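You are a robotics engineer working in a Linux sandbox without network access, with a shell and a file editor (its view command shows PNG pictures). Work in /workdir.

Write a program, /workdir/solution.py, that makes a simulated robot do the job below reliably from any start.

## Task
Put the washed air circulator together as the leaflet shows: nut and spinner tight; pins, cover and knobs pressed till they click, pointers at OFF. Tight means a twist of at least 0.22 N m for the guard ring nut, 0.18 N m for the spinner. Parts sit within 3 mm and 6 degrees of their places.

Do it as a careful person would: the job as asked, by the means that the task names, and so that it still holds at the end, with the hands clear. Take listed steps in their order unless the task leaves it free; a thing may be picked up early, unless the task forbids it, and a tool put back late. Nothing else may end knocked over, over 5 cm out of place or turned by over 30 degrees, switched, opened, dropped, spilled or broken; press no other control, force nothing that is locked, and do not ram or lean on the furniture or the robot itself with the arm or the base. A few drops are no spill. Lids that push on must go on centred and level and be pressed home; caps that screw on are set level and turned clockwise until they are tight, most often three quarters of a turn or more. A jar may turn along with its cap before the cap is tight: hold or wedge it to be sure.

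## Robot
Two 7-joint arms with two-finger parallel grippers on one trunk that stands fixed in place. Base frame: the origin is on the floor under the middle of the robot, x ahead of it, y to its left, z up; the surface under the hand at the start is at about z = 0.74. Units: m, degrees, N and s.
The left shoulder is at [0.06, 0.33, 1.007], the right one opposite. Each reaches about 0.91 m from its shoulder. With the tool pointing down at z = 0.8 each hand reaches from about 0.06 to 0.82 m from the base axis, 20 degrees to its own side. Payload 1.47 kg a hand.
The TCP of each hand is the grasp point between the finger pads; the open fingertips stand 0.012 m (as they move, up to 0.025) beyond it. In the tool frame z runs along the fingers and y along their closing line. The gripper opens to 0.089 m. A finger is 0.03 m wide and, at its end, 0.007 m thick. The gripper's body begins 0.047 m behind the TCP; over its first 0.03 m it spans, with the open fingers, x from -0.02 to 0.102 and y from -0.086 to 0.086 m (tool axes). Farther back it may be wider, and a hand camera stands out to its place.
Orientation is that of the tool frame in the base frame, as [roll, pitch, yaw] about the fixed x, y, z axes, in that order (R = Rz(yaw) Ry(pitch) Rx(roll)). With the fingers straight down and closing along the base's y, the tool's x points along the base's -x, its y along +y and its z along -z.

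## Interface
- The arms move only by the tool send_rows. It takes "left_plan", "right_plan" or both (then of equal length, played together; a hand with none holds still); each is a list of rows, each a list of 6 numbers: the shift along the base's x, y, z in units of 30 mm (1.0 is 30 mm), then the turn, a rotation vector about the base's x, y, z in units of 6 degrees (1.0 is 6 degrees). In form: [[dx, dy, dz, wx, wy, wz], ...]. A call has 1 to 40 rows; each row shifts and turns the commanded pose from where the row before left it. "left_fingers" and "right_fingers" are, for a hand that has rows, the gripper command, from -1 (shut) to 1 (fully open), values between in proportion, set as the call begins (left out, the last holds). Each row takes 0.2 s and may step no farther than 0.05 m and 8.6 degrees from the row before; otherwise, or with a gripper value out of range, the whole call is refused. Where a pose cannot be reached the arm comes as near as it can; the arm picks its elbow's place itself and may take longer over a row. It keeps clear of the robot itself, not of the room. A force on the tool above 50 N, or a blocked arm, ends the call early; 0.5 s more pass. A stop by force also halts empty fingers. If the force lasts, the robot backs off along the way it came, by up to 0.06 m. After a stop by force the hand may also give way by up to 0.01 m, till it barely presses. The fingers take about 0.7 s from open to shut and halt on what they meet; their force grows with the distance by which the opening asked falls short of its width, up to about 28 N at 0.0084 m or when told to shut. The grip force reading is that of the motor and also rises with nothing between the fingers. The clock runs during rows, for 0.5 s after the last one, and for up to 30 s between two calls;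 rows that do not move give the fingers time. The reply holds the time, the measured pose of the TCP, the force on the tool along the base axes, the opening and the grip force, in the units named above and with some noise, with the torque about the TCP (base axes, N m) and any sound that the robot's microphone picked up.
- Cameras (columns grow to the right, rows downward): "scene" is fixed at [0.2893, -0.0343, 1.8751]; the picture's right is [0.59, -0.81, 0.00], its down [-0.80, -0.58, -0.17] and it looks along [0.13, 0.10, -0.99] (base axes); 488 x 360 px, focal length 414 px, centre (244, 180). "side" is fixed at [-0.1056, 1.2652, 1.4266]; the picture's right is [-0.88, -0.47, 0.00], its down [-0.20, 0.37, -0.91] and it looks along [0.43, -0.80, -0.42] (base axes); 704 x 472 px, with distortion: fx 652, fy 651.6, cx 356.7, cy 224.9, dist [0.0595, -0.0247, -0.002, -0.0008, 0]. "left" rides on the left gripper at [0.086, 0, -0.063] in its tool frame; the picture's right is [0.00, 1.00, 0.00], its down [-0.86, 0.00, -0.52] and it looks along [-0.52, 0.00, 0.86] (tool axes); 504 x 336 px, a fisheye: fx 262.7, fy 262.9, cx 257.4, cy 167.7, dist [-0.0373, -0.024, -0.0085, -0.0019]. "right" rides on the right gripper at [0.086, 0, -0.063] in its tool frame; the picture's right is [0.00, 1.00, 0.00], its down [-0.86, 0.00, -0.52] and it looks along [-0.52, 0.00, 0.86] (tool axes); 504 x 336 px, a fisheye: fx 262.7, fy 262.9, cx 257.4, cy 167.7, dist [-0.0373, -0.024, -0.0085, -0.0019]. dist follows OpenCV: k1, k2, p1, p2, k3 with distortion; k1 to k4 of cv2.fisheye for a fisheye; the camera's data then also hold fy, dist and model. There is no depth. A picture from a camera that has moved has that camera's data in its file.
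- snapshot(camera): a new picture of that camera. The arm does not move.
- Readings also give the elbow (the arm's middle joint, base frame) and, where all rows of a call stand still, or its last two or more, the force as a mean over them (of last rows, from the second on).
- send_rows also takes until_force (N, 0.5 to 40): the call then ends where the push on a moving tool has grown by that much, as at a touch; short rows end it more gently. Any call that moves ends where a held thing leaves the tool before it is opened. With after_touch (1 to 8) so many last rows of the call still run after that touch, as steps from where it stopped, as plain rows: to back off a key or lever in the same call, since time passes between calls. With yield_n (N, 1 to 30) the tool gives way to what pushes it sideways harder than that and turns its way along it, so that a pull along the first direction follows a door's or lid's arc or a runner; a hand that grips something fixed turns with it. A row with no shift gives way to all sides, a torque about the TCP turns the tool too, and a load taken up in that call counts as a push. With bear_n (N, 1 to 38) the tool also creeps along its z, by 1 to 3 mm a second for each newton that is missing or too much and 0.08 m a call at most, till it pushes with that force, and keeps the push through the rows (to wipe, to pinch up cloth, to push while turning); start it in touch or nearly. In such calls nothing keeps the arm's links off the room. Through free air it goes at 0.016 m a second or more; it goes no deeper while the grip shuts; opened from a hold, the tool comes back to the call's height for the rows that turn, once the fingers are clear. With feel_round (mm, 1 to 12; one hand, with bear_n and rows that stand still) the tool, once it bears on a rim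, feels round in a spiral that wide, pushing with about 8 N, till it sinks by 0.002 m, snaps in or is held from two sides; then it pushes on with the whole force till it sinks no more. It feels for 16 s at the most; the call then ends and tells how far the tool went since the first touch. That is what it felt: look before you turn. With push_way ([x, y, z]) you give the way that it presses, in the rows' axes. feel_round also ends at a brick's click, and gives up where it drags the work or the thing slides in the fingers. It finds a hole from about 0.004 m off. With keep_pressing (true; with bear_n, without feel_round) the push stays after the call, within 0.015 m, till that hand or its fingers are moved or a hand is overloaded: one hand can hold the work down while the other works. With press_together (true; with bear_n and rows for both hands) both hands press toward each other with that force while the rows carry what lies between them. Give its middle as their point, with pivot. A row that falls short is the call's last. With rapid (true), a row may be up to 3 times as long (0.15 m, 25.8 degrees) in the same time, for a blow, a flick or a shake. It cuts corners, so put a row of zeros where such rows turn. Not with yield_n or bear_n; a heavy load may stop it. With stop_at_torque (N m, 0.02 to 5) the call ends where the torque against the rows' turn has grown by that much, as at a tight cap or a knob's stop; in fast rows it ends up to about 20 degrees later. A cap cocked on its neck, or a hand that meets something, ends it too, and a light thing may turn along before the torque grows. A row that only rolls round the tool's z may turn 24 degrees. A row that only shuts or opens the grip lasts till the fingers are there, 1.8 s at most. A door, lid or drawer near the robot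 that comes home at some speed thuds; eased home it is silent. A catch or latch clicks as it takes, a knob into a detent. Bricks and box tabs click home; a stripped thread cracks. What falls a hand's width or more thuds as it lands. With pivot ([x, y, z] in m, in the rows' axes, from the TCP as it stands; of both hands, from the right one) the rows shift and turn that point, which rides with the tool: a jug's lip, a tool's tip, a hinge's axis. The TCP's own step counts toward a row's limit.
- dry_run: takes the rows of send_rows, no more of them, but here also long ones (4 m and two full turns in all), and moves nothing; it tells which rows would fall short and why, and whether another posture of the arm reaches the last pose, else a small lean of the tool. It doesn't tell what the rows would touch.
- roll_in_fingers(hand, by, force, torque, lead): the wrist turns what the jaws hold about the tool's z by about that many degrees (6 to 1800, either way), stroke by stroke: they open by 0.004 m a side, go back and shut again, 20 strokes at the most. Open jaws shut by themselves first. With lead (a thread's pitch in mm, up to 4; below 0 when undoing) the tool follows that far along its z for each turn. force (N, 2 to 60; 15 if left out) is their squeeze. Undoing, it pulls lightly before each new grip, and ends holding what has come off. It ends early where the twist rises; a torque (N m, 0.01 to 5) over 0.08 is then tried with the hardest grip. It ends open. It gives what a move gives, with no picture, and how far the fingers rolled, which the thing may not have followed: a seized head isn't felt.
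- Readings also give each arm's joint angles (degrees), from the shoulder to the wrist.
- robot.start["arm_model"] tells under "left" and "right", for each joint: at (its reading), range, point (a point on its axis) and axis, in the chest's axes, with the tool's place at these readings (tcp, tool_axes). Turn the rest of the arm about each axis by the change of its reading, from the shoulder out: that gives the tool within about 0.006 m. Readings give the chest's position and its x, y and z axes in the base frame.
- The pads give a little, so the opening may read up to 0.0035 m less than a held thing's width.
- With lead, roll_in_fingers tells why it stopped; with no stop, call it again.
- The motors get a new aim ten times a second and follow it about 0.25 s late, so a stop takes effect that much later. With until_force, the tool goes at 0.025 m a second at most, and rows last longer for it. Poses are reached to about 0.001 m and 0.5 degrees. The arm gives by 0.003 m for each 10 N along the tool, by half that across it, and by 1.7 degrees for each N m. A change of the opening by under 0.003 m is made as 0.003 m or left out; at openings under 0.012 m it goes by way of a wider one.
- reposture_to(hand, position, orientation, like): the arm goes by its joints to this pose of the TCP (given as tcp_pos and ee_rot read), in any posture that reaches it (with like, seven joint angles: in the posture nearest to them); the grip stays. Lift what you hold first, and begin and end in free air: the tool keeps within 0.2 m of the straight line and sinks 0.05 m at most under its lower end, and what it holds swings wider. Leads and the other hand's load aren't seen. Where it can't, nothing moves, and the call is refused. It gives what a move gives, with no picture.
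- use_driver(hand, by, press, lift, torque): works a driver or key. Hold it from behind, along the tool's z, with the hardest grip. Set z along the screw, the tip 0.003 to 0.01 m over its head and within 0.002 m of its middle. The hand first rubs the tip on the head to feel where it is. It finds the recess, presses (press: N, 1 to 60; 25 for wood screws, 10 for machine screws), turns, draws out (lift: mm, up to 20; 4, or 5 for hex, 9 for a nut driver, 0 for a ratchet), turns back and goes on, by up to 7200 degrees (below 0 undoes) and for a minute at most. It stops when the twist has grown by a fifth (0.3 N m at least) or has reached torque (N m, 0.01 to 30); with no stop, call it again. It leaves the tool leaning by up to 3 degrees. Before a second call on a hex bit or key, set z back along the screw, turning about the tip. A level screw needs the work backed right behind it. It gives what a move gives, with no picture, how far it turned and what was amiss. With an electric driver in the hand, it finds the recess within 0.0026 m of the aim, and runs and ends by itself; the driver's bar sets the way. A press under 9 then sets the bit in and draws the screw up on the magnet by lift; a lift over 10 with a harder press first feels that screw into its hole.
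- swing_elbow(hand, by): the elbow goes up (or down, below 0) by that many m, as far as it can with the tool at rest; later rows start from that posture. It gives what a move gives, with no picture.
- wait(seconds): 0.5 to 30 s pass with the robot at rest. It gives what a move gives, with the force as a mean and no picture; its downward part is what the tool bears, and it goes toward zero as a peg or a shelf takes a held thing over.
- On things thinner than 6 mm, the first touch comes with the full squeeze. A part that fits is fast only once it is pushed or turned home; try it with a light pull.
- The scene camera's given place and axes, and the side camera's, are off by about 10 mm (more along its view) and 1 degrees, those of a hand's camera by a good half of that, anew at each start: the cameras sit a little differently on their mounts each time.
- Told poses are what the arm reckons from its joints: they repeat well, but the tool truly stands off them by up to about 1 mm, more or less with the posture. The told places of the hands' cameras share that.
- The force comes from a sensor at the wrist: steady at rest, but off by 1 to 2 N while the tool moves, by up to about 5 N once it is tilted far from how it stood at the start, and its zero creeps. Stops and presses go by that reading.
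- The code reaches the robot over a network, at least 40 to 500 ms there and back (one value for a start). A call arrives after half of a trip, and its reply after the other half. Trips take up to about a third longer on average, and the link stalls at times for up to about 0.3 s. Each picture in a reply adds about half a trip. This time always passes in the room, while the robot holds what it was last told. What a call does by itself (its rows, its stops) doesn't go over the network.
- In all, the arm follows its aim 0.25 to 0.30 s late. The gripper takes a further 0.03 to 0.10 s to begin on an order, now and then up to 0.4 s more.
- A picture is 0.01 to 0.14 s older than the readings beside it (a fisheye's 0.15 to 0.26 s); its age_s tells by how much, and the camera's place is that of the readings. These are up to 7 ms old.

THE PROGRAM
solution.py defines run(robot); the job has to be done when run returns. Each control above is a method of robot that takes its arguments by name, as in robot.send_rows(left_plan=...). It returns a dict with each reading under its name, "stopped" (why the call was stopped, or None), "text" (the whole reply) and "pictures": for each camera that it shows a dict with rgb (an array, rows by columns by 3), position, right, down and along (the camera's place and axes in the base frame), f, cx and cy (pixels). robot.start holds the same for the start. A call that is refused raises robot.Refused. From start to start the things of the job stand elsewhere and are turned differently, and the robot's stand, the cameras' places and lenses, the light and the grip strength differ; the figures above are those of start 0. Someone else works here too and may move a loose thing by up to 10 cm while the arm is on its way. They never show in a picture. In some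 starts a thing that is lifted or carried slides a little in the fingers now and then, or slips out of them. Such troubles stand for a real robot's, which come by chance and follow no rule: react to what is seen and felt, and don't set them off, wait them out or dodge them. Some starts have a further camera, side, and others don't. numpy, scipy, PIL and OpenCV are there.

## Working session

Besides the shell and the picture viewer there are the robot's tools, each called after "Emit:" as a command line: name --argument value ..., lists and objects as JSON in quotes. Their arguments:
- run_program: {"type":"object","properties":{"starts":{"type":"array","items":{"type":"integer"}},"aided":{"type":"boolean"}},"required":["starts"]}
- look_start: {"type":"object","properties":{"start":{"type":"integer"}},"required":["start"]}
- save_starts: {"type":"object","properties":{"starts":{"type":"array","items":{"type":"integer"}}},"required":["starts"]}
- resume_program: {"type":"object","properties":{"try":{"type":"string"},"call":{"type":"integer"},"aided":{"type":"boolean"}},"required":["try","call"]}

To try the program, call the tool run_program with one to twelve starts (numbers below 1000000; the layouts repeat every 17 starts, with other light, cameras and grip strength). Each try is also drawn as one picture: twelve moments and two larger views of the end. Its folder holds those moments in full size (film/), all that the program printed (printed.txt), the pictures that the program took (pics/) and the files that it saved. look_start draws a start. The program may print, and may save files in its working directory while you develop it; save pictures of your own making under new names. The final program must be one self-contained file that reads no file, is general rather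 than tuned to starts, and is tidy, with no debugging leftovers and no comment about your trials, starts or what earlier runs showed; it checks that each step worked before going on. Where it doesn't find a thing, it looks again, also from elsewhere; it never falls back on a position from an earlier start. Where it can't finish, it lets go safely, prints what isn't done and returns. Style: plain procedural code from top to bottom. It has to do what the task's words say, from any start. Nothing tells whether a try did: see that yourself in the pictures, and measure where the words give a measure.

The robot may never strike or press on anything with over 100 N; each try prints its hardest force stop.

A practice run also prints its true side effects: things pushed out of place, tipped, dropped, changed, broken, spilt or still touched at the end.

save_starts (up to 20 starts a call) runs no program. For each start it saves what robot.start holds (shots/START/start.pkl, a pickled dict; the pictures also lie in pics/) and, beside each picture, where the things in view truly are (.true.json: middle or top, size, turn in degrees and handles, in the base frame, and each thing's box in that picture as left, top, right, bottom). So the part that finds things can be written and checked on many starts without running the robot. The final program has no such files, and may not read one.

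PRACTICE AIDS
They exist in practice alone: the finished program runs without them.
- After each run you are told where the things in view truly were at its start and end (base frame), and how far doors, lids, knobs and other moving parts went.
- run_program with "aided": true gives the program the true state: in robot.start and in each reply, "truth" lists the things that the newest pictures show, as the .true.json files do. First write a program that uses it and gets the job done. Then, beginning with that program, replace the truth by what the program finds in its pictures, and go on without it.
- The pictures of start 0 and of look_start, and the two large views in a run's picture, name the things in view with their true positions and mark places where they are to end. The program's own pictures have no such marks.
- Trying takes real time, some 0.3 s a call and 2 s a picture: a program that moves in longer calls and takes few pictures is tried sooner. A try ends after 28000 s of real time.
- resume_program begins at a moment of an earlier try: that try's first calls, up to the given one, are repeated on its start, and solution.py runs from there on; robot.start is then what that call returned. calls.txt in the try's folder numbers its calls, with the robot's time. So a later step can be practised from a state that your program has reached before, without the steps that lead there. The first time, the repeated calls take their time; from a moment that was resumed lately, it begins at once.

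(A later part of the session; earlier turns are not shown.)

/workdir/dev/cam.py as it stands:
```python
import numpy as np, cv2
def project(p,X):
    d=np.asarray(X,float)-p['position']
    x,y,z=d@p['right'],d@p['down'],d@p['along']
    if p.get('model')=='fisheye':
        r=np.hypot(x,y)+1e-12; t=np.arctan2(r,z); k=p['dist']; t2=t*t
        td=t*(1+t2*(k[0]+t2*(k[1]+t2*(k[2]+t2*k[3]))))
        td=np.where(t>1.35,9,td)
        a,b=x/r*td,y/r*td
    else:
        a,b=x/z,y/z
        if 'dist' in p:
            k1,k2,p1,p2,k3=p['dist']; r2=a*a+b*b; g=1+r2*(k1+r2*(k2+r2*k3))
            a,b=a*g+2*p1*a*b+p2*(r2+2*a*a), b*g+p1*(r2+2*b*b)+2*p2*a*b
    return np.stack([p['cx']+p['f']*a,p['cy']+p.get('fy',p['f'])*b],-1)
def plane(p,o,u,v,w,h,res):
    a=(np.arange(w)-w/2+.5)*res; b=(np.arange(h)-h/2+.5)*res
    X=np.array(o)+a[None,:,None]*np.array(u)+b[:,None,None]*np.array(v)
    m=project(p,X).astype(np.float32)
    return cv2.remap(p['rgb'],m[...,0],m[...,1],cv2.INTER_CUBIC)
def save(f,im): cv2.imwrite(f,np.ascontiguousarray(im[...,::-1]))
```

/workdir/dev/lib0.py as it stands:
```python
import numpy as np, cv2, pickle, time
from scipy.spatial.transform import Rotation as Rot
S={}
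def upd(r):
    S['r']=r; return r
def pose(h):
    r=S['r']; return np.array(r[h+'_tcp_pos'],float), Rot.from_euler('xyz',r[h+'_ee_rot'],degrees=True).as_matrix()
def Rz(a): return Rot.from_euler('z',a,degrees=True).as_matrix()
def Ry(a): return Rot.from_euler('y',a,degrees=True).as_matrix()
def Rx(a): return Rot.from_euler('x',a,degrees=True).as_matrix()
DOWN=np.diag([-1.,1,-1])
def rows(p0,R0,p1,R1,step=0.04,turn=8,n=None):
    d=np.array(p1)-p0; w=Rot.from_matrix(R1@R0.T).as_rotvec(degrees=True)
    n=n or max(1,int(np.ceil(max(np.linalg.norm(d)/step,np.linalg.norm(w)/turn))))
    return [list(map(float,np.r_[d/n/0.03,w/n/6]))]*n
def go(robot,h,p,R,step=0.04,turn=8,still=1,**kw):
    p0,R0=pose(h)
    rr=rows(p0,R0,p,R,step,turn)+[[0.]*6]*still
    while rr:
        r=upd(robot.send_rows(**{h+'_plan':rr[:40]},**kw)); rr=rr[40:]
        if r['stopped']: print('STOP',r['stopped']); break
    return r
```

View /tmp/a.png

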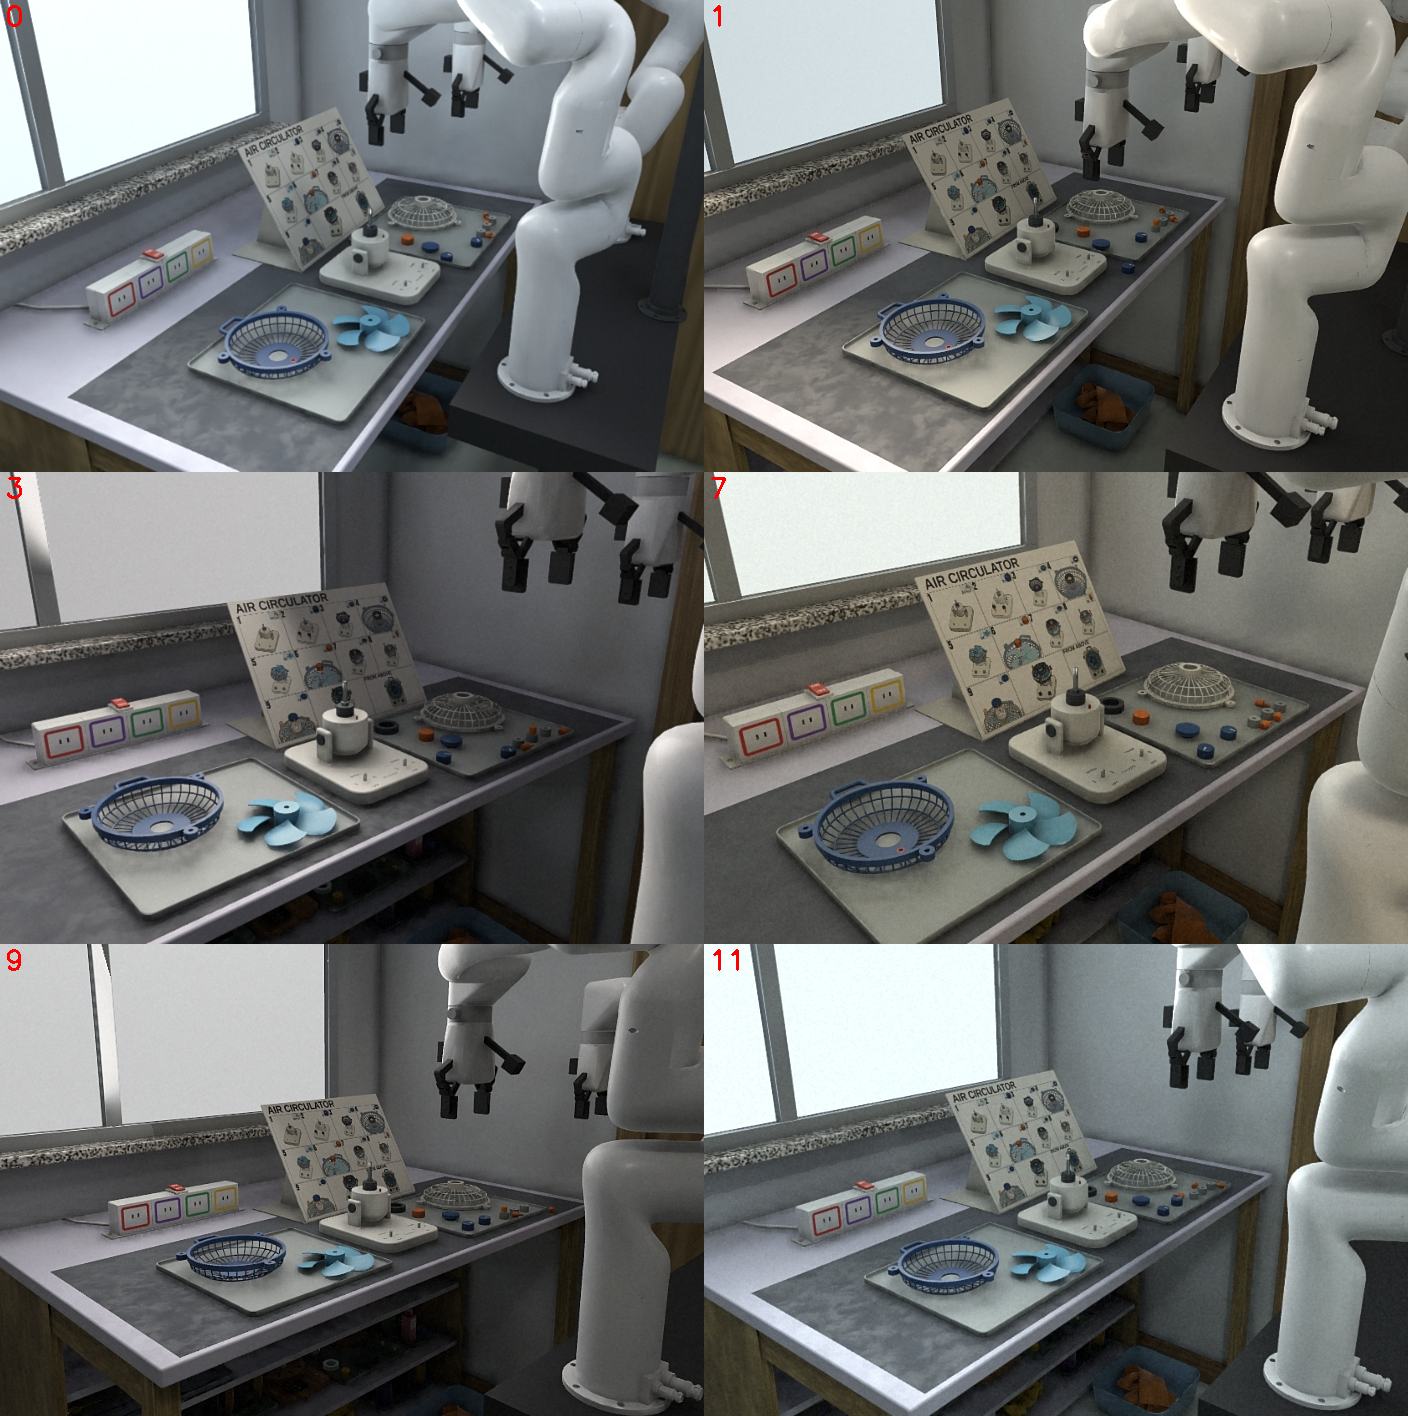

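```bash
cd /workdir; sed -i 's/    S\[.r.\]=r; return r/    S["r"]=r\n    for k in r:\n        if "leant" in k or "reach" in k: print("!!",k,r[k])\n    return r/' dev/lib0.py; cat dev/lib0.py > solution.py; cat >> solution.py <<'E'
CAM=np.array([0.086,0,-0.063]); AL=np.array([-0.5175,0,0.8557])
def look(robot,h,tgt,dist,pitch=0,yaw=0,name=''):
    R=Rz(yaw)@Ry(pitch)@DOWN
    cam=np.array(tgt)-dist*R@AL
    p=cam-R@CAM
    p0,R0=pose(h)
    if np.linalg.norm((p-p0)[:2])>0.05:
        z=max(p0[2],p[2],0.95)
        go(robot,h,[p0[0],p0[1],z],R0,still=0); go(robot,h,[p[0],p[1],z],R,still=0)
    r=go(robot,h,p,R,still=3)
    print(name,np.round(p,3),r[h+'_tcp_pos'],r[h+'_elbow'])
    OUT[name]=robot.snapshot(camera=h)['pictures'][h]
OUT={}
def run(robot):
    upd(robot.start)
    go(robot,'right',[0.4,-0.28,1.04],Rz(-60)@DOWN)
    h='left'
    look(robot,h,[0.48,0.14,0.86],0.19,25,0,'bodytop')
    look(robot,h,[0.48,0.14,0.87],0.16,0,0,'body1')
    look(robot,h,[0.48,0.14,0.87],0.14,-30,0,'body2')
    look(robot,h,[0.48,0.14,0.87],0.15,-15,80,'body3')
    look(robot,h,[0.365,0.14,0.765],0.17,20,0,'paneltop')
    look(robot,h,[0.36,0.185,0.765],0.13,0,0,'stemL')
    look(robot,h,[0.36,0.095,0.765],0.13,0,0,'stemR')
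    look(robot,h,[0.369,0.341,0.765],0.15,25,90,'imptop')
    look(robot,h,[0.369,0.341,0.765],0.14,-10,90,'imp1')
    look(robot,h,[0.465,0.487,0.755],0.20,25,90,'reartop')
    look(robot,h,[0.465,0.487,0.755],0.20,-10,45,'rear1')
    go(robot,'left',[0.4,0.4,1.04],Rz(45)@DOWN)
    h='right'
    look(robot,h,[0.49,-0.203,0.79],0.19,25,-90,'fronttop')
    look(robot,h,[0.49,-0.203,0.79],0.16,-15,-20,'front1')
    look(robot,h,[0.545,-0.03,0.755],0.135,0,0,'nut')
    look(robot,h,[0.43,-0.04,0.755],0.13,0,0,'spincover')
    look(robot,h,[0.33,-0.06,0.755],0.13,0,0,'knobs')
    look(robot,h,[0.31,-0.19,0.755],0.125,0,-30,'pins1')
    look(robot,h,[0.33,-0.25,0.755],0.125,0,-60,'pins2')
    look(robot,h,[0.32,-0.21,0.755],0.14,25,-90,'pinstop')
    pickle.dump(OUT,open('close.pkl','wb'))
E
```

```text
(no output)
```

Emit:
run_program --starts '[0]'

```text
start 0: the program ran to its end; ended at 108 s after 64 calls; force stops 0; side effects: none; picture: runs/005_start0/film.png
truly, at the start (base frame, m): fan body middle [0.445, 0.14, 0.82], turned -90.0 degrees; rear guard middle [0.477, 0.487, 0.764], turned -90.0 degrees; fan impeller middle [0.369, 0.341, 0.757], turned -90.0 degrees; front guard middle [0.483, -0.203, 0.771], turned -90.0 degrees; guard ring nut middle [0.545, -0.03, 0.751], turned -90.0 degrees; spinner middle [0.463, -0.045, 0.753], turned -95.0 degrees; centre cover middle [0.398, -0.03, 0.753], turned -90.0 degrees; locking pin middle [0.293, -0.158, 0.753], turned 59.0 degrees; locking pin middle [0.322, -0.234, 0.751], turned -13.0 degrees; locking pin middle [0.342, -0.276, 0.751], turned -55.0 degrees; control knob middle [0.346, 0.0, 0.752], turned -90.0 degrees; control knob middle [0.312, -0.109, 0.752], turned -136.0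 degrees; guard tray middle [0.44, -0.145, 0.75], turned -90.0 degrees; fan leaflet middle [0.705, -0.01, 0.873], turned -90.0 degrees; blade tray middle [0.44, 0.425, 0.746], turned -90.0 degrees
truly, at the end (base frame, m): fan body middle [0.445, 0.14, 0.82], turned -90.0 degrees; rear guard middle [0.477, 0.487, 0.764], turned -90.0 degrees; fan impeller middle [0.369, 0.341, 0.757], turned -90.0 degrees; front guard middle [0.483, -0.203, 0.771], turned -90.0 degrees; guard ring nut middle [0.545, -0.03, 0.751], turned -90.0 degrees; spinner middle [0.463, -0.045, 0.753], turned -95.0 degrees; centre cover middle [0.398, -0.03, 0.753], turned -90.0 degrees; locking pin middle [0.293, -0.158, 0.753], turned 59.0 degrees; locking pin middle [0.322, -0.234, 0.751], turned -13.0 degrees; locking pin middle [0.342, -0.276, 0.751], turned -55.0 degrees; control knob middle [0.346, 0.0, 0.752], turned -90.0 degrees; control knob middle [0.312, -0.109, 0.752], turned -136.0 degrees; guard tray middle [0.44, -0.145, 0.75], turned -90.0 degrees; blade tray middle [0.44, 0.425, 0.746], turned -90.0 degrees; fan leaflet middle [0.705, -0.01, 0.873], turned -90.0 degrees
truly, parts that move: socket bar switch turns from -6 (shut) to 6 (open) degrees: -6 at the start, -6 to -6 on the way, -6 at the end
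bodytop [0.511 0.14  0.955] [0.5104, 0.1406, 0.9544] [0.2192, 0.2739, 1.2519]
body1 [0.483 0.14  0.944] [0.4832, 0.1398, 0.9444] [0.1089, 0.308, 1.3]
body2 [0.463 0.14  0.926] [0.4632, 0.1404, 0.9261] [0.032, 0.3309, 1.303]
body3 [0.478 0.131 0.935] [0.4787, 0.1315, 0.9345] [0.129, 0.2951, 1.2939]
paneltop [0.391 0.14  0.843] [0.3912, 0.1403, 0.843] [0.145, 0.2991, 1.2911]
stemL [0.379 0.185 0.813] [0.3785, 0.1848, 0.8132] [0.077, 0.3151, 1.3042]
stemR [0.379 0.095 0.813] [0.3788, 0.0936, 0.813] [0.1121, 0.2959, 1.2981]
imptop [0.369 0.376 0.821] [0.3695, 0.3769, 0.8215] [0.071, 0.3449, 1.3041]
imp1 [0.369 0.344 0.823] [0.3694, 0.3445, 0.8237] [0.0319, 0.3128, 1.3029]
reartop [0.465 0.517 0.86 ] [0.4649, 0.5164, 0.8605] [0.172, 0.3811, 1.278]
rear1 [0.44  0.462 0.858] [0.44, 0.4623, 0.8586] [0.0689, 0.3399, 1.3041]
fronttop [ 0.49  -0.234  0.885] [0.4892, -0.2339, 0.8848] [0.1162, -0.3271, 1.299]
front1 [ 0.475 -0.198  0.862] [0.4747, -0.1973, 0.862] [0.093, -0.3161, 1.303]
nut [ 0.561 -0.03   0.808] [0.5614, -0.0306, 0.8082] [0.2441, -0.246, 1.2248]
spincover [ 0.449 -0.04   0.803] [0.4481, -0.0397, 0.8033] [0.18, -0.263, 1.2709]
knobs [ 0.349 -0.06   0.803] [0.3479, -0.0605, 0.8039] [0.114, -0.2868, 1.297]
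pins1 [ 0.328 -0.201  0.799] [0.3282, -0.2008, 0.7995] [0.0409, -0.3269, 1.304]
pins2 [ 0.341 -0.268  0.799] [0.3407, -0.2683, 0.7994] [0.0309, -0.326, 1.3032]
pinstop [ 0.32  -0.246  0.801] [0.3203, -0.2461, 0.8012] [0.0222, -0.3471, 1.3018]
```

```bash
cd /workdir; python3 - <<'E'
import sys,pickle; sys.path.insert(0,'dev')
from cam import *
P=pickle.load(open('runs/005_start0/close.pkl','rb'))
def crop(n):
    im=P[n]['rgb'][48:288,97:417][::-1,::-1]
    im=cv2.resize(im,None,fx=2.2,fy=2.2,interpolation=cv2.INTER_CUBIC); cv2.putText(im,n,(5,20),0,0.7,(255,255,0),2); return im
N=list(P)
def sheet(ns,f): save(f,np.vstack([np.hstack([crop(a),crop(b)]) for a,b in zip(ns[::2],ns[1::2])]))
sheet(N[:4],'/tmp/a.png'); sheet(N[4:6]+N[7:9],'/tmp/b.png'); sheet(N[9:13],'/tmp/c.png'); sheet(N[13:19],'/tmp/d.png')
E
```

```text
(no output)
```

View /tmp/a.png

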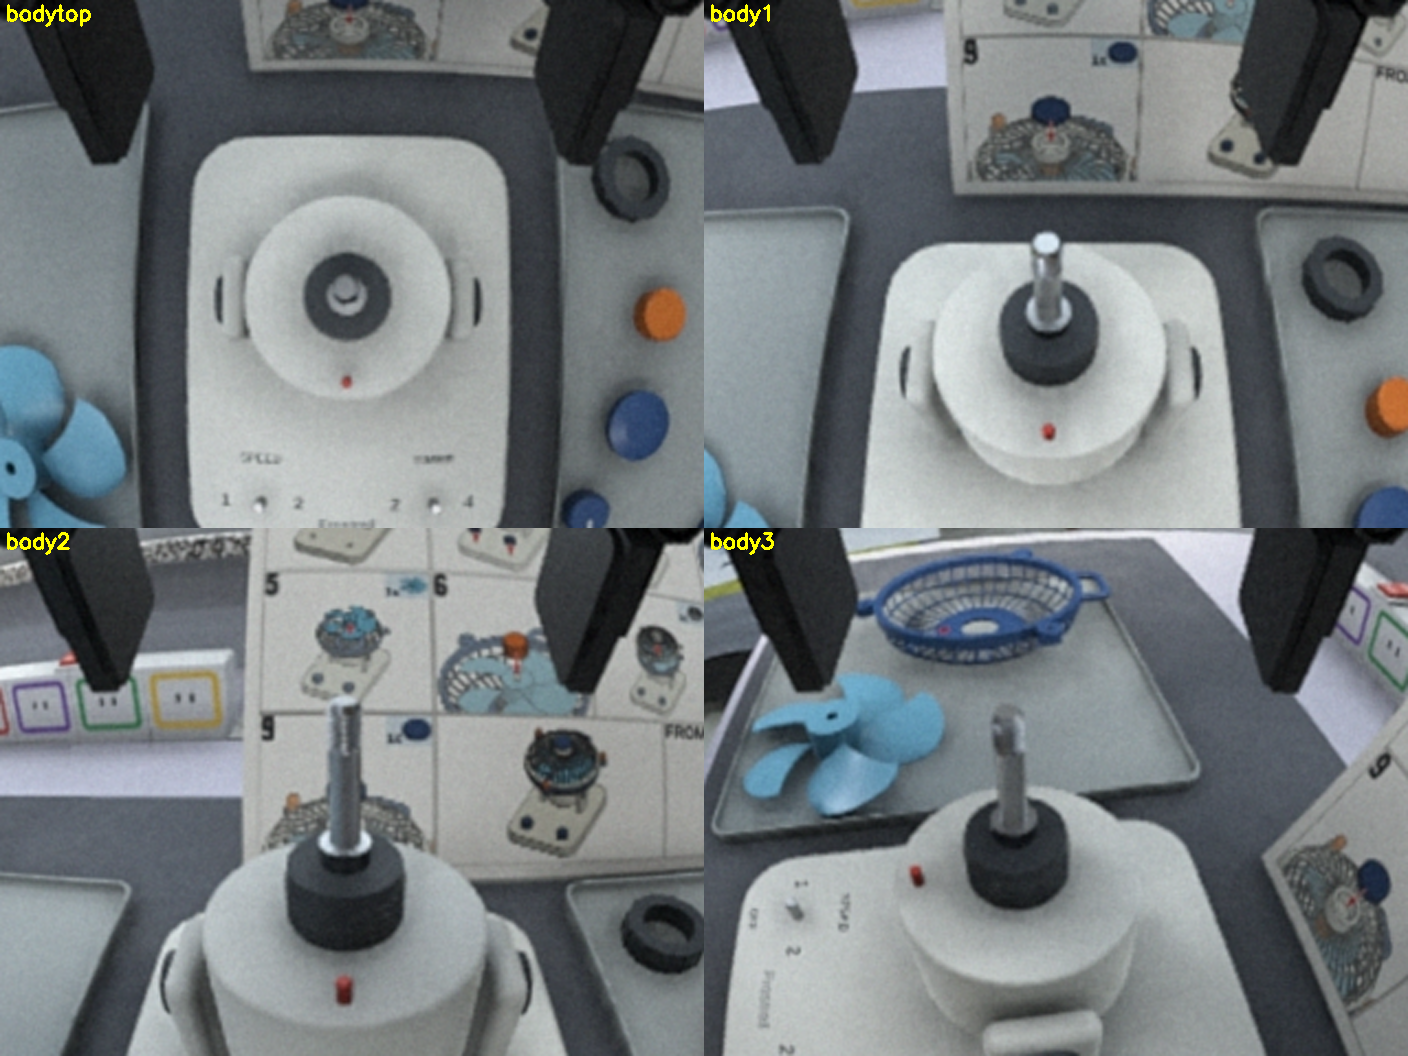

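View /tmp/b.png

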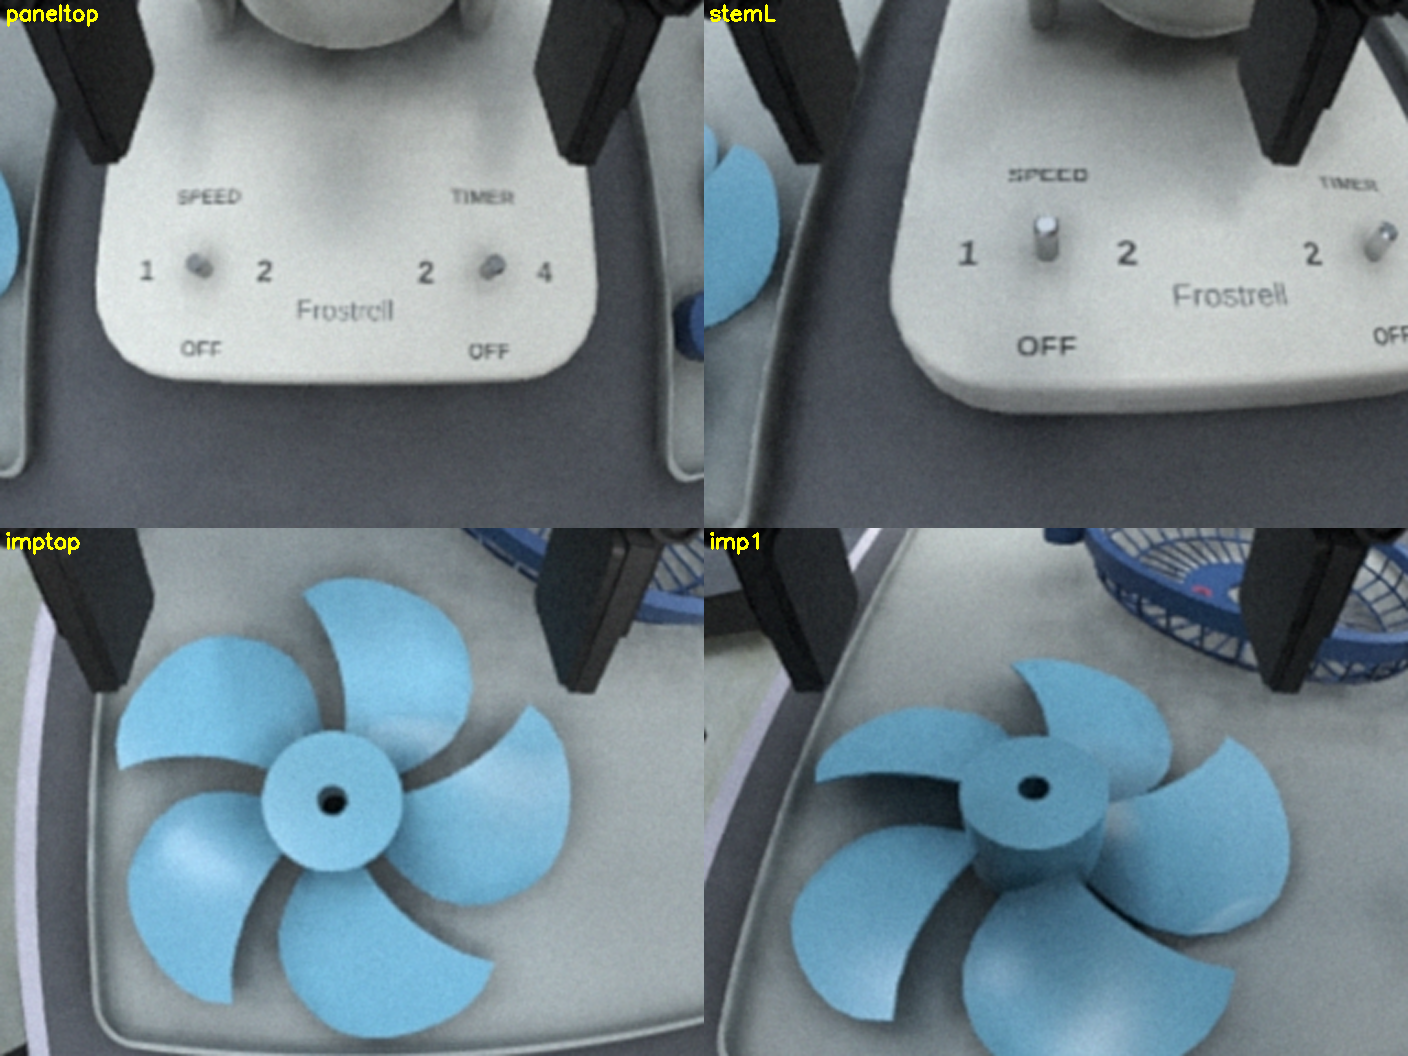

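View /tmp/c.png

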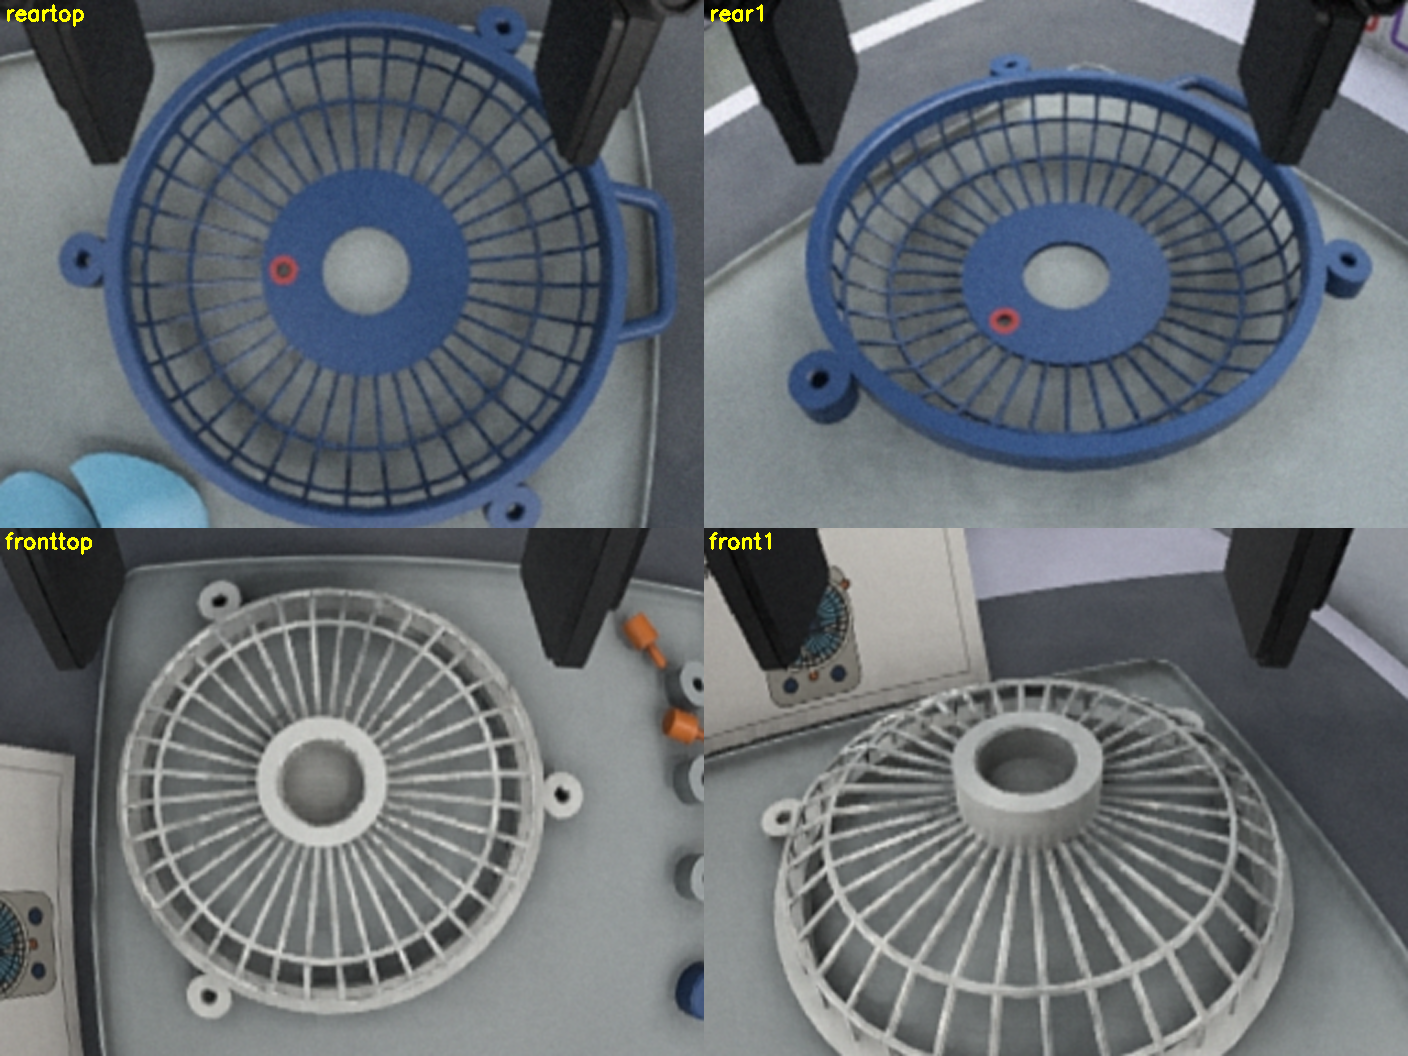

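View /tmp/d.png

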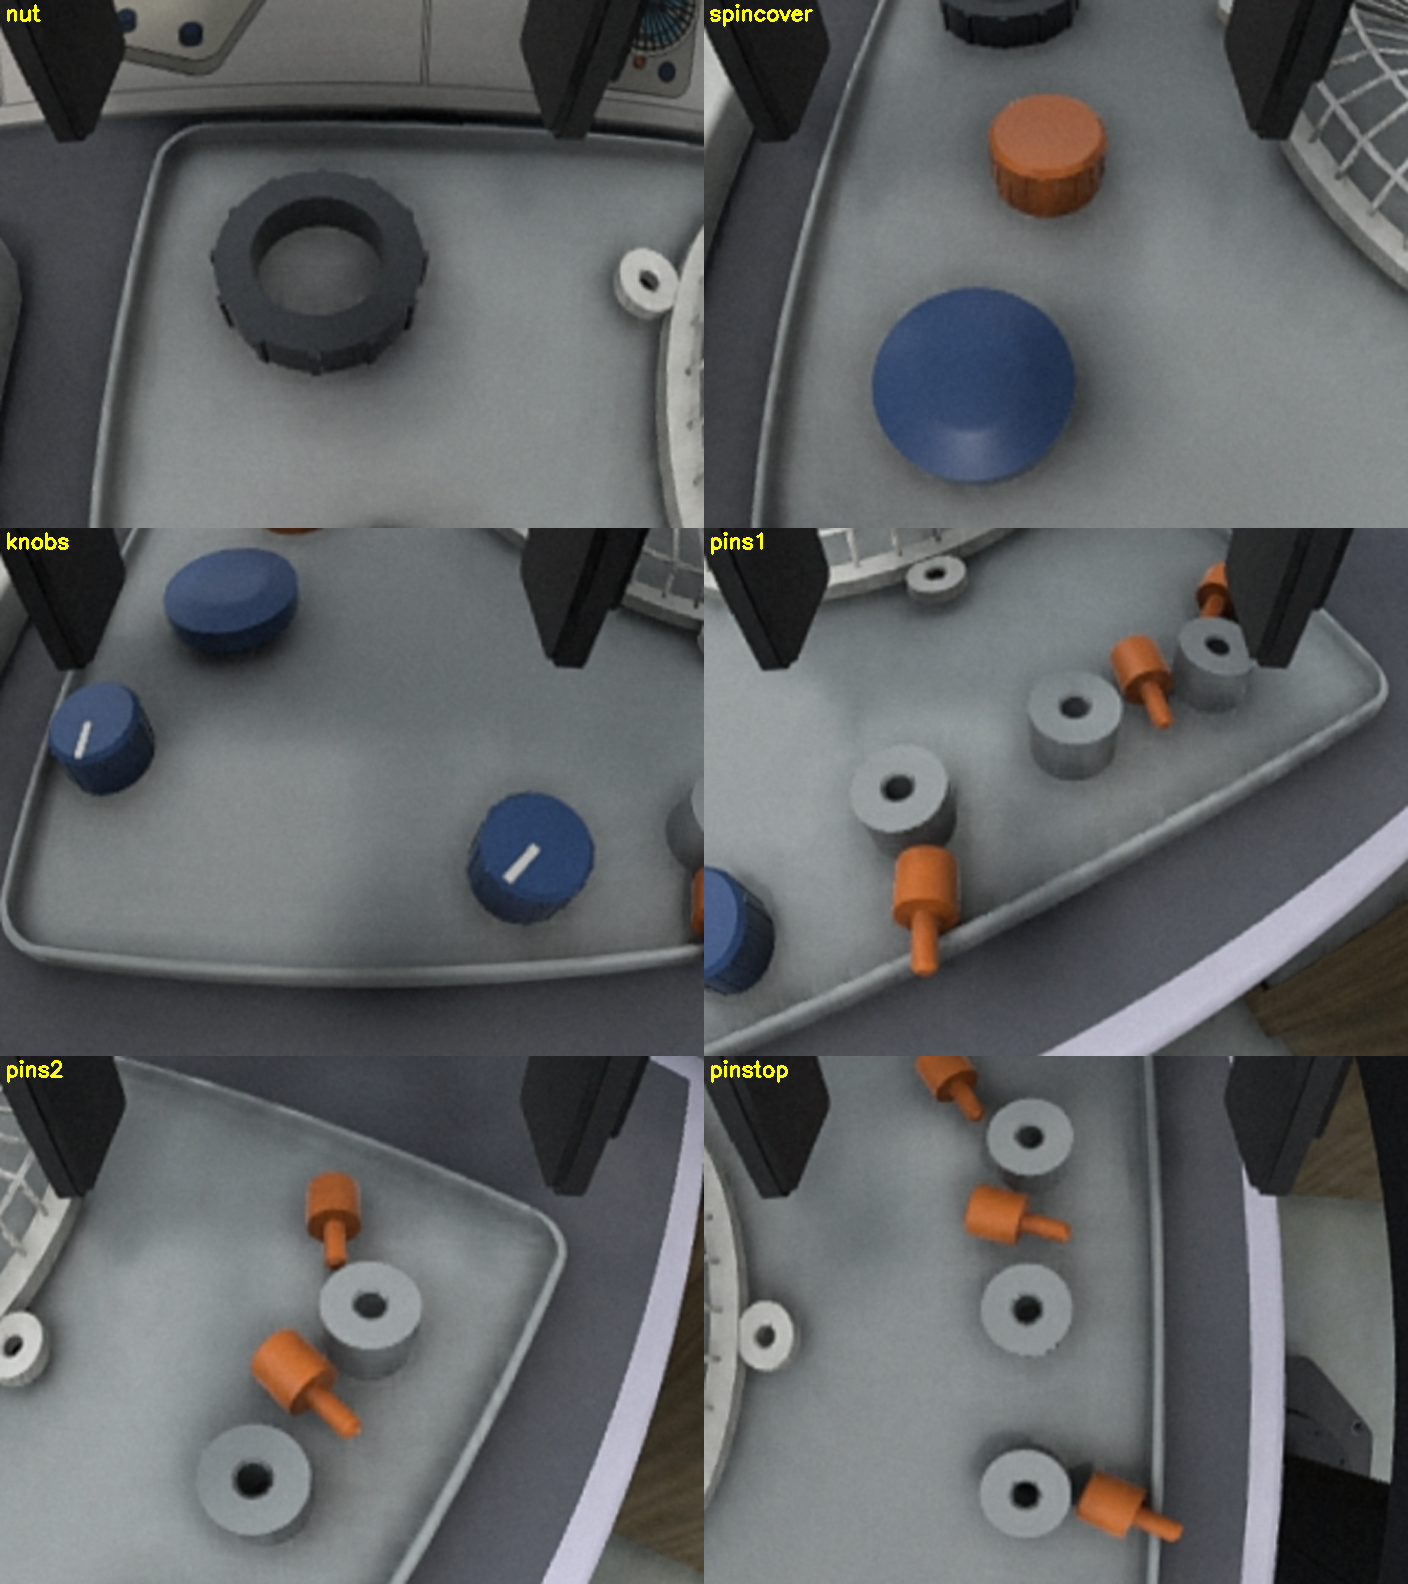

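```bash
cd /workdir; cat > dev/ba.py <<'E'
import numpy as np, cv2, pickle
from scipy.spatial.transform import Rotation as Rot
from scipy.ndimage import map_coordinates
from scipy.optimize import least_squares
BLUE=np.array([-1.,0,1]); ORANGE=-BLUE; LIGHT=np.ones(3)/3; DARK=-LIGHT; RED=np.array([1.,-.5,-.5]); ANY=np.zeros(3)
def campose(p,m):
    R=np.stack([p['right'],p['down'],p['along']],1); u,_,vt=np.linalg.svd(R); R=u@vt
    return R@Rot.from_rotvec(m[3:]).as_matrix(), p['position']+R@m[:3]
def proj(p,R,c,X):
    d=(X-c)@R; r=np.hypot(d[...,0],d[...,1])+1e-12; t=np.arctan2(r,d[...,2]); k=p['dist']; t2=t*t
    td=np.where(t<1.3,t*(1+t2*(k[0]+t2*(k[1]+t2*(k[2]+t2*k[3])))),9)/r
    return np.stack([p['cx']+p['f']*d[...,0]*td,p['cy']+p['fy']*d[...,1]*td],-1)
def ray(p,R,uv):
    a=(np.asarray(uv,float)-[p['cx'],p['cy']])/[p['f'],p['fy']]; td=np.linalg.norm(a,axis=-1)+1e-12; t=td.copy(); k=p['dist']
    for _ in range(20):
        t2=t*t; t=td/(1+t2*(k[0]+t2*(k[1]+t2*(k[2]+t2*k[3]))))
    return np.concatenate([a*(np.sin(t)/td)[...,None],np.cos(t)[...,None]],-1)@R.T
def circle(x,y,z,r,n=48,a0=0,a1=360):
    a=np.radians(a0+(np.arange(n)+.5)*(a1-a0)/n); N=np.stack([np.cos(a),np.sin(a),0*a],1)
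    return np.array([x,y,z])+r*N, np.stack([-N[:,1],N[:,0],0*a],1), N
def line(a,b,N,n=10):
    a,b=np.array(a,float),np.array(b,float); s=(np.arange(n)+.5)/n
    return a+s[:,None]*(b-a), np.tile((b-a)/np.linalg.norm(b-a),(n,1)), np.tile(np.array(N,float),(n,1))
def sides(x,y,z0,z1,r,c,n=5):
    d=c[:2]-[x,y]; D=np.linalg.norm(d); a=np.arctan2(d[1],d[0]); b=np.arccos(min(r/D,1)); L=[]
    for s in (-1,1):
        N=np.array([np.cos(a+s*b),np.sin(a+s*b),0]); P=np.array([x,y,0])+r*N
        L.append(line(P+[0,0,z0],P+[0,0,z1],N,n))
    return tuple(np.vstack(q) for q in zip(*L))
def hidden(X,c,sol):
    out=np.zeros(len(X),bool); D=c-X
    for x,y,z0,z1,r in sol:
        dz=np.where(abs(D[:,2])<1e-9,1e-9,D[:,2]); ta,tb=(z0+3e-4-X[:,2])/dz,(z1-3e-4-X[:,2])/dz
        t0,t1=np.maximum(np.minimum(ta,tb),0),np.minimum(np.maximum(ta,tb),1)
        P=X[:,:2]-[x,y]; t=np.clip(-(P*D[:,:2]).sum(1)/((D[:,:2]**2).sum(1)+1e-12),t0,t1)
        out|=(t1>t0)&(np.linalg.norm(P+t[:,None]*D[:,:2],axis=1)<r-1e-4)
    return out
def fingermask(p):
    m=np.zeros(p['rgb'].shape[:2],np.uint8)
    cv2.fillPoly(m,[np.array([[60,336],[100,260],[140,200],[185,200],[185,336]]),np.array([[450,336],[420,260],[385,200],[335,200],[335,336]])],1)
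    return m
def search(p,R,c,X,T,N,W,half):
    u=proj(p,R,c,X); t=proj(p,R,c,X+1e-4*T)-u; o=proj(p,R,c,X+1e-4*N)-u
    n=np.stack([t[:,1],-t[:,0]],1); n/=np.linalg.norm(n,axis=1,keepdims=True)+1e-12; n*=np.sign((n*o).sum(1))[:,None]
    s=np.arange(-half-1,half+1.01,0.5); tt=np.stack([-n[:,1],n[:,0]],1)
    if 'flt' not in p: p['flt']=p['rgb'].astype(np.float32); p['mask']=fingermask(p)
    prof=0
    for k in (-1,0,1):
        q=(u[:,None]+s[None,:,None]*n[:,None]+k*tt[:,None]).astype(np.float32)
        prof=prof+cv2.remap(p['flt'],q[...,0],q[...,1],cv2.INTER_CUBIC)/3
    g=prof[:,:-2]-prof[:,2:]
    e=np.where((abs(W).sum(1)>0)[:,None],(g*W[:,None]).sum(2),np.linalg.norm(g,axis=2)/1.7)
    k=np.argmax(e[:,1:-1]*np.exp(-.5*(s[2:-2]/half)**2),1)+1; i=np.arange(len(k))
    a,b,d=e[i,k-1],e[i,k],e[i,k+1]; off=s[1:-1][k]+.5*np.clip(.5*(a-d)/np.minimum(a-2*b+d,-1e-6),-1,1)
    ok=(b>4)&(u[:,0]>5)&(u[:,0]<498)&(u[:,1]>5)&(u[:,1]<330)&(np.hypot(u[:,0]-p['cx'],u[:,1]-p['cy'])<245)
    ui=np.clip(u,0,[503,335]).astype(int); ok&=p['mask'][ui[:,1],ui[:,0]]==0
    return u+off[:,None]*n,n,ok,b
def adjust(P,free,views,halves=(8,6,4,3,2,2),verbose=True):
    """views: (picture, hand, model); model(P,c) -> list of (X,T,N,W,facing), solids"""
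    def mount(P,h): return np.array([P[h+k] for k in ('x','y','z','a','b','c')])
    def build(P,p,h,model):
        R,c=campose(p,mount(P,h)); cur,sol=model(P,c)
        X,T,N=(np.vstack([q[0][i] for q in cur]) for i in range(3))
        return R,c,X,T,N,cur,sol
    for half in halves:
        obs=[]
        for p,h,model in views:
            R,c,X,T,N,cur,sol=build(P,p,h,model)
            W=np.vstack([np.tile(q[1],(len(q[0][0]),1)) for q in cur]); F=np.concatenate([[q[2]]*len(q[0][0]) for q in cur])
            m,n,ok,b=search(p,R,c,X,T,N,W,half)
            face=((c-X)*N).sum(1); ok&=(F*face>=0)&~hidden(X,c,sol)
            obs.append((m[ok],n[ok],ok))
        def res(x):
            Q=dict(P); Q.update(zip(free,x)); out=[]
            for (p,h,model),(m,n,ok) in zip(views,obs):
                R,c,X=build(Q,p,h,model)[:3]; out.append(((proj(p,R,c,X[ok])-m)*n).sum(1))
            return np.concatenate(out+[(x-x0)/0.01])
        x0=np.array([P[k] for k in free])
        s=least_squares(res,x0,loss='cauchy',f_scale=max(0.3,half/6),x_scale=1e-3,max_nfev=12)
        P.update(zip(free,s.x))
    cov=np.linalg.inv(s.jac.T@s.jac)*0.09
    if verbose:
        print('median',np.median(abs(s.fun)).round(3),len(s.fun))
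        print('  '.join(f'{k}={P[k]*1000:.2f}({np.sqrt(cov[i,i])*1000:.2f})' for i,k in enumerate(free)))
    ims=[]
    for (p,h,model),(m,n,ok) in zip(views,obs):
        R,c,X=build(P,p,h,model)[:3]; u=proj(p,R,c,X[ok])
        if not len(u): continue
        lo,hi=u.min(0)-8,u.max(0)+8; k=min(460/(hi-lo).max(),8)
        A=np.array([[k,0,-lo[0]*k],[0,k,-lo[1]*k]]); im=cv2.warpAffine(p['rgb'],A,(460,460),flags=cv2.INTER_CUBIC)
        for a,b in zip(u,m):
            bad=np.linalg.norm(a-b)>0.7
            cv2.circle(im,tuple(np.round((a-lo)*k).astype(int)),1,(255,0,0) if bad else (0,255,0),-1)
        ims.append(im[::-1,::-1])
    return ims
def sheet(ims,f,w=3):
    ims=list(ims)
    while len(ims)%w: ims.append(np.zeros_like(ims[0]))
    cv2.imwrite(f,np.vstack([np.hstack(ims[i:i+w]) for i in range(0,len(ims),w)])[...,::-1])
E
cat > dev/m1.py <<'E'
from ba import *
C=pickle.load(open('../runs/005_start0/close.pkl','rb'))
def px(n,x,y,ox=0,oy=0): return np.array([416-((x-ox+.5)/2.2-.5),287-((y-oy+.5)/2.2-.5)])
pts={'shaft':[('bodytop',344,290,0,0),('body1',1047,243,704,0),('body2',344,703,0,528),('body3',1008,713,704,528)],
'peg':[('bodytop',346,383,0,0),('body1',1049,429,704,0),('body2',344,982,0,528),('body3',915,872,704,528)],
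'stemL':[('bodytop',259,506,0,0),('paneltop',195,264,0,0),('stemL',1046,224,704,0),('body3',791,906,704,528)],
'stemR':[('bodytop',436,508,0,0),('paneltop',497,264,0,0),('stemL',1387,231,704,0)],
'offL':[('paneltop',201,349,0,0),('stemL',1047,346,704,0),('body3',754,918,704,528)],
'oneL':[('bodytop',226,499,0,0),('paneltop',147,270,0,0),('stemL',968,253,704,0),('body3',801,885,704,528)],
'twoL':[('bodytop',298,503,0,0),('paneltop',265,271,0,0),('stemL',1127,253,704,0),('body3',793,951,704,528)],
'imp':[('imptop',332,800,0,528),('imp1',1033,788,704,528),('body3',833,716,704,528),('bodytop',10,468,0,0)],
'key':[('reartop',284,270,0,0),('rear1',1004,321,704,0)],
'lug0':[('reartop',82,259,0,0),('rear1',819,378,704,0)],
'lug1':[('reartop',503,26,0,0),('rear1',1010,65,704,0)],
'lug2':[('reartop',515,510,0,0),('rear1',1347,260,704,0)],
}
K=list(pts)
def res(x):
    out=[]
    for i,k in enumerate(K):
        for n,*a in pts[k]:
            R,c=campose(C[n],x[:6]); out+=list(proj(C[n],R,c,x[6+3*i:9+3*i])-px(n,*a))
    return np.r_[out,x[:6]/0.02]
x0=np.r_[np.zeros(6),np.array([[.48,.14,.9],[.45,.14,.84],[.365,.185,.77],[.365,.095,.77],[.34,.185,.76],[.365,.2,.76],[.365,.17,.76],[.369,.341,.77],[.43,.487,.75],[.37,.487,.78],[.5,.57,.78],[.5,.4,.78]]).ravel()]
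s=least_squares(res,x0,loss='soft_l1',x_scale=1e-3); print(np.round(s.x[:6]*1000,2),np.median(abs(s.fun)))
for i,k in enumerate(K): print(k,np.round(s.x[6+3*i:9+3*i]*1000,1))
E
cd dev; python3 m1.py
```

```text
[ -2.63   3.51 -10.58   2.11   5.06  -1.35] 0.18557897729671424
shaft [470.4 139.8 901.7]
peg [438.8 139.7 847.1]
stemL [365.5 184.6 778. ]
stemR [365.4  94.4 777.4]
offL [340.  184.6 767.5]
oneL [364.9 204.2 767.1]
twoL [364.8 164.9 767.3]
imp [366.2 341.7 770.7]
key [441.6 487.7 747.2]
lug0 [375.1 487.8 784.8]
lug1 [523.2 573.6 783.4]
lug2 [522.4 402.8 783.8]
```

```bash
cd /workdir/dev; cat > m2.py <<'E'
from ba import *
C=pickle.load(open('../runs/005_start0/close.pkl','rb'))
P={k:v/1000 for k,v in dict(Lx=-2.6,Ly=3.5,Lz=-10.5,La=2,Lb=5,Lc=-1.3,bx=470,by=140,pz=766,px0=-140,px1=90,py=85,pr=28,hr=42,hz=840,br=16,bz=858,cr=7,cz=865,sr=4,sz=901,gx=-31,gr=2,gz=847,tx=-105,ty=45,tr=3,tz=777,
 ix=366,iy=341.5,ir=18,iz=770,ih=4,
 rx=472,ry=487.5,rh=17,rz=747,rp=42,rk=-31,rkr=3,rko=5.5,ro=88,ri=81,rt=785,rb=774,ld=98,lr=9,lh=3,lt=784,lb=774,rw=0).items()}
def body(P,c):
    x,y=P['bx'],P['by']; L=[]; r=P['pr']; z=P['pz']
    x0,x1,y0,y1=x+P['px0'],x+P['px1'],y-P['py'],y+P['py']
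    for zz,F in ((z,-1),(0.74,1)):
        if F==1: continue
        L+=[(line([x0,y0+r,zz],[x0,y1-r,zz],[-1,0,0]),LIGHT,F),(line([x1,y0+r,zz],[x1,y1-r,zz],[1,0,0]),LIGHT,F),(line([x0+r,y0,zz],[x1-r,y0,zz],[0,-1,0],20),LIGHT,F),(line([x0+r,y1,zz],[x1-r,y1,zz],[0,1,0],20),LIGHT,F)]
        for k,(a,b) in enumerate(((x1-r,y1-r),(x0+r,y1-r),(x0+r,y0+r),(x1-r,y0+r))): L.append((circle(a,b,zz,r,6,90*k,90*k+90),LIGHT,F))
    L+=[(circle(x,y,P['hz'],P['hr']),LIGHT,0),(circle(x,y,P['bz'],P['br'],32),DARK,-1),(circle(x,y,P['hz'],P['br'],32),DARK,1),(sides(x,y,P['hz'],P['bz'],P['br'],c),DARK,0)]
    L+=[(circle(x,y,P['cz'],P['cr'],16),LIGHT,0),(circle(x,y,P['sz'],P['sr'],12),ANY,-1),(sides(x,y,P['cz'],P['sz'],P['sr'],c),ANY,0)]
    L+=[(circle(x+P['gx'],y,P['gz'],P['gr'],8),RED,-1),(circle(x+P['gx'],y,P['hz'],P['gr'],8),RED,1),(sides(x+P['gx'],y,P['hz'],P['gz'],P['gr'],c,3),RED,0)]
    for s in (-1,1):
        a,b=x+P['tx'],y+s*P['ty']
        L+=[(circle(a,b,P['tz'],P['tr'],12),DARK,-1),(circle(a,b,z,P['tr'],12),DARK,1),(sides(a,b,z,P['tz'],P['tr'],c,4),DARK,0)]
    return L,[(x,y,0.775,P['hz'],P['hr']),(x,y,P['hz'],P['bz'],P['br']),(x,y,P['bz'],P['sz'],P['sr'])]
def imp(P,c):
    x,y=P['ix'],P['iy']
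    return [(circle(x,y,P['iz'],P['ir']),ANY,0),(circle(x,y,P['iz'],P['ih'],12),DARK,0)],[]
def rear(P,c):
    x,y=P['rx'],P['ry']
    L=[(circle(x,y,P['rz'],P['rh']),-BLUE,1),(circle(x,y,P['rz'],P['rp']),BLUE,0),(circle(x+P['rk'],y,P['rz'],P['rko'],16),RED,0),(circle(x+P['rk'],y,P['rz'],P['rkr'],12),-RED,0),
       (circle(x,y,P['rt'],P['ro'],72),BLUE,-1),(circle(x,y,P['rb'],P['ro'],72),BLUE,1),(circle(x,y,P['rt'],P['ri'],72),ANY,0)]
    for a in (180,60,-60):
        u,v=x+P['ld']*np.cos(np.radians(a)+P['rw']),y+P['ld']*np.sin(np.radians(a)+P['rw'])
        L+=[(circle(u,v,P['lt'],P['lr'],16,a-120,a+120),BLUE,-1),(circle(u,v,P['lb'],P['lr'],16,a-120,a+120),BLUE,1),(circle(u,v,P['lt'],P['lh'],10),DARK,0)]
    return L,[]
V=[(C[n],'L',body) for n in ('bodytop','body1','body2','body3','paneltop','stemL','stemR')]+[(C[n],'L',imp) for n in ('imptop','imp1','body3')]+[(C[n],'L',rear) for n in ('reartop','rear1','body3')]
ims=adjust(P,list(P),V,halves=(5,4,3,2,2))
sheet([ims[i] for i in (0,1,2,3,4,5,8,10,11)],'/tmp/a.png')
E
time python3 m2.py
```

```text
median 0.253 2046
Lx=-2.43(0.07)  Ly=2.55(0.09)  Lz=-10.14(0.09)  La=-0.88(0.31)  Lb=4.54(0.28)  Lc=-3.23(0.28)  bx=469.99(0.04)  by=139.87(0.04)  pz=765.93(0.13)  px0=-138.47(0.12)  px1=89.05(0.11)  py=83.99(0.06)  pr=29.53(0.25)  hr=39.32(0.04)  hz=840.57(0.09)  br=15.35(0.04)  bz=857.61(0.15)  cr=6.60(0.04)  cz=864.66(0.10)  sr=3.79(0.05)  sz=899.93(0.16)  gx=-31.38(0.08)  gr=1.48(0.04)  gz=847.11(0.20)  tx=-104.91(0.07)  ty=45.07(0.05)  tr=2.82(0.03)  tz=778.05(0.28)  ix=366.00(0.05)  iy=341.02(0.07)  ir=19.03(0.03)  iz=771.11(0.09)  ih=3.88(0.04)  rx=472.82(0.06)  ry=487.34(0.05)  rh=16.58(0.08)  rz=747.64(0.11)  rp=40.03(0.05)  rk=-31.44(0.07)  rkr=2.24(0.07)  rko=5.34(0.06)  ro=89.41(0.08)  ri=82.43(0.08)  rt=784.66(0.12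)  rb=775.23(0.25)  ld=98.12(0.09)  lr=9.42(0.09)  lh=2.76(0.07)  lt=784.46(0.12)  lb=775.62(0.27)  rw=0.03(0.67)
real	0m21.804s
user	0m25.853s
sys	0m0.192s
```

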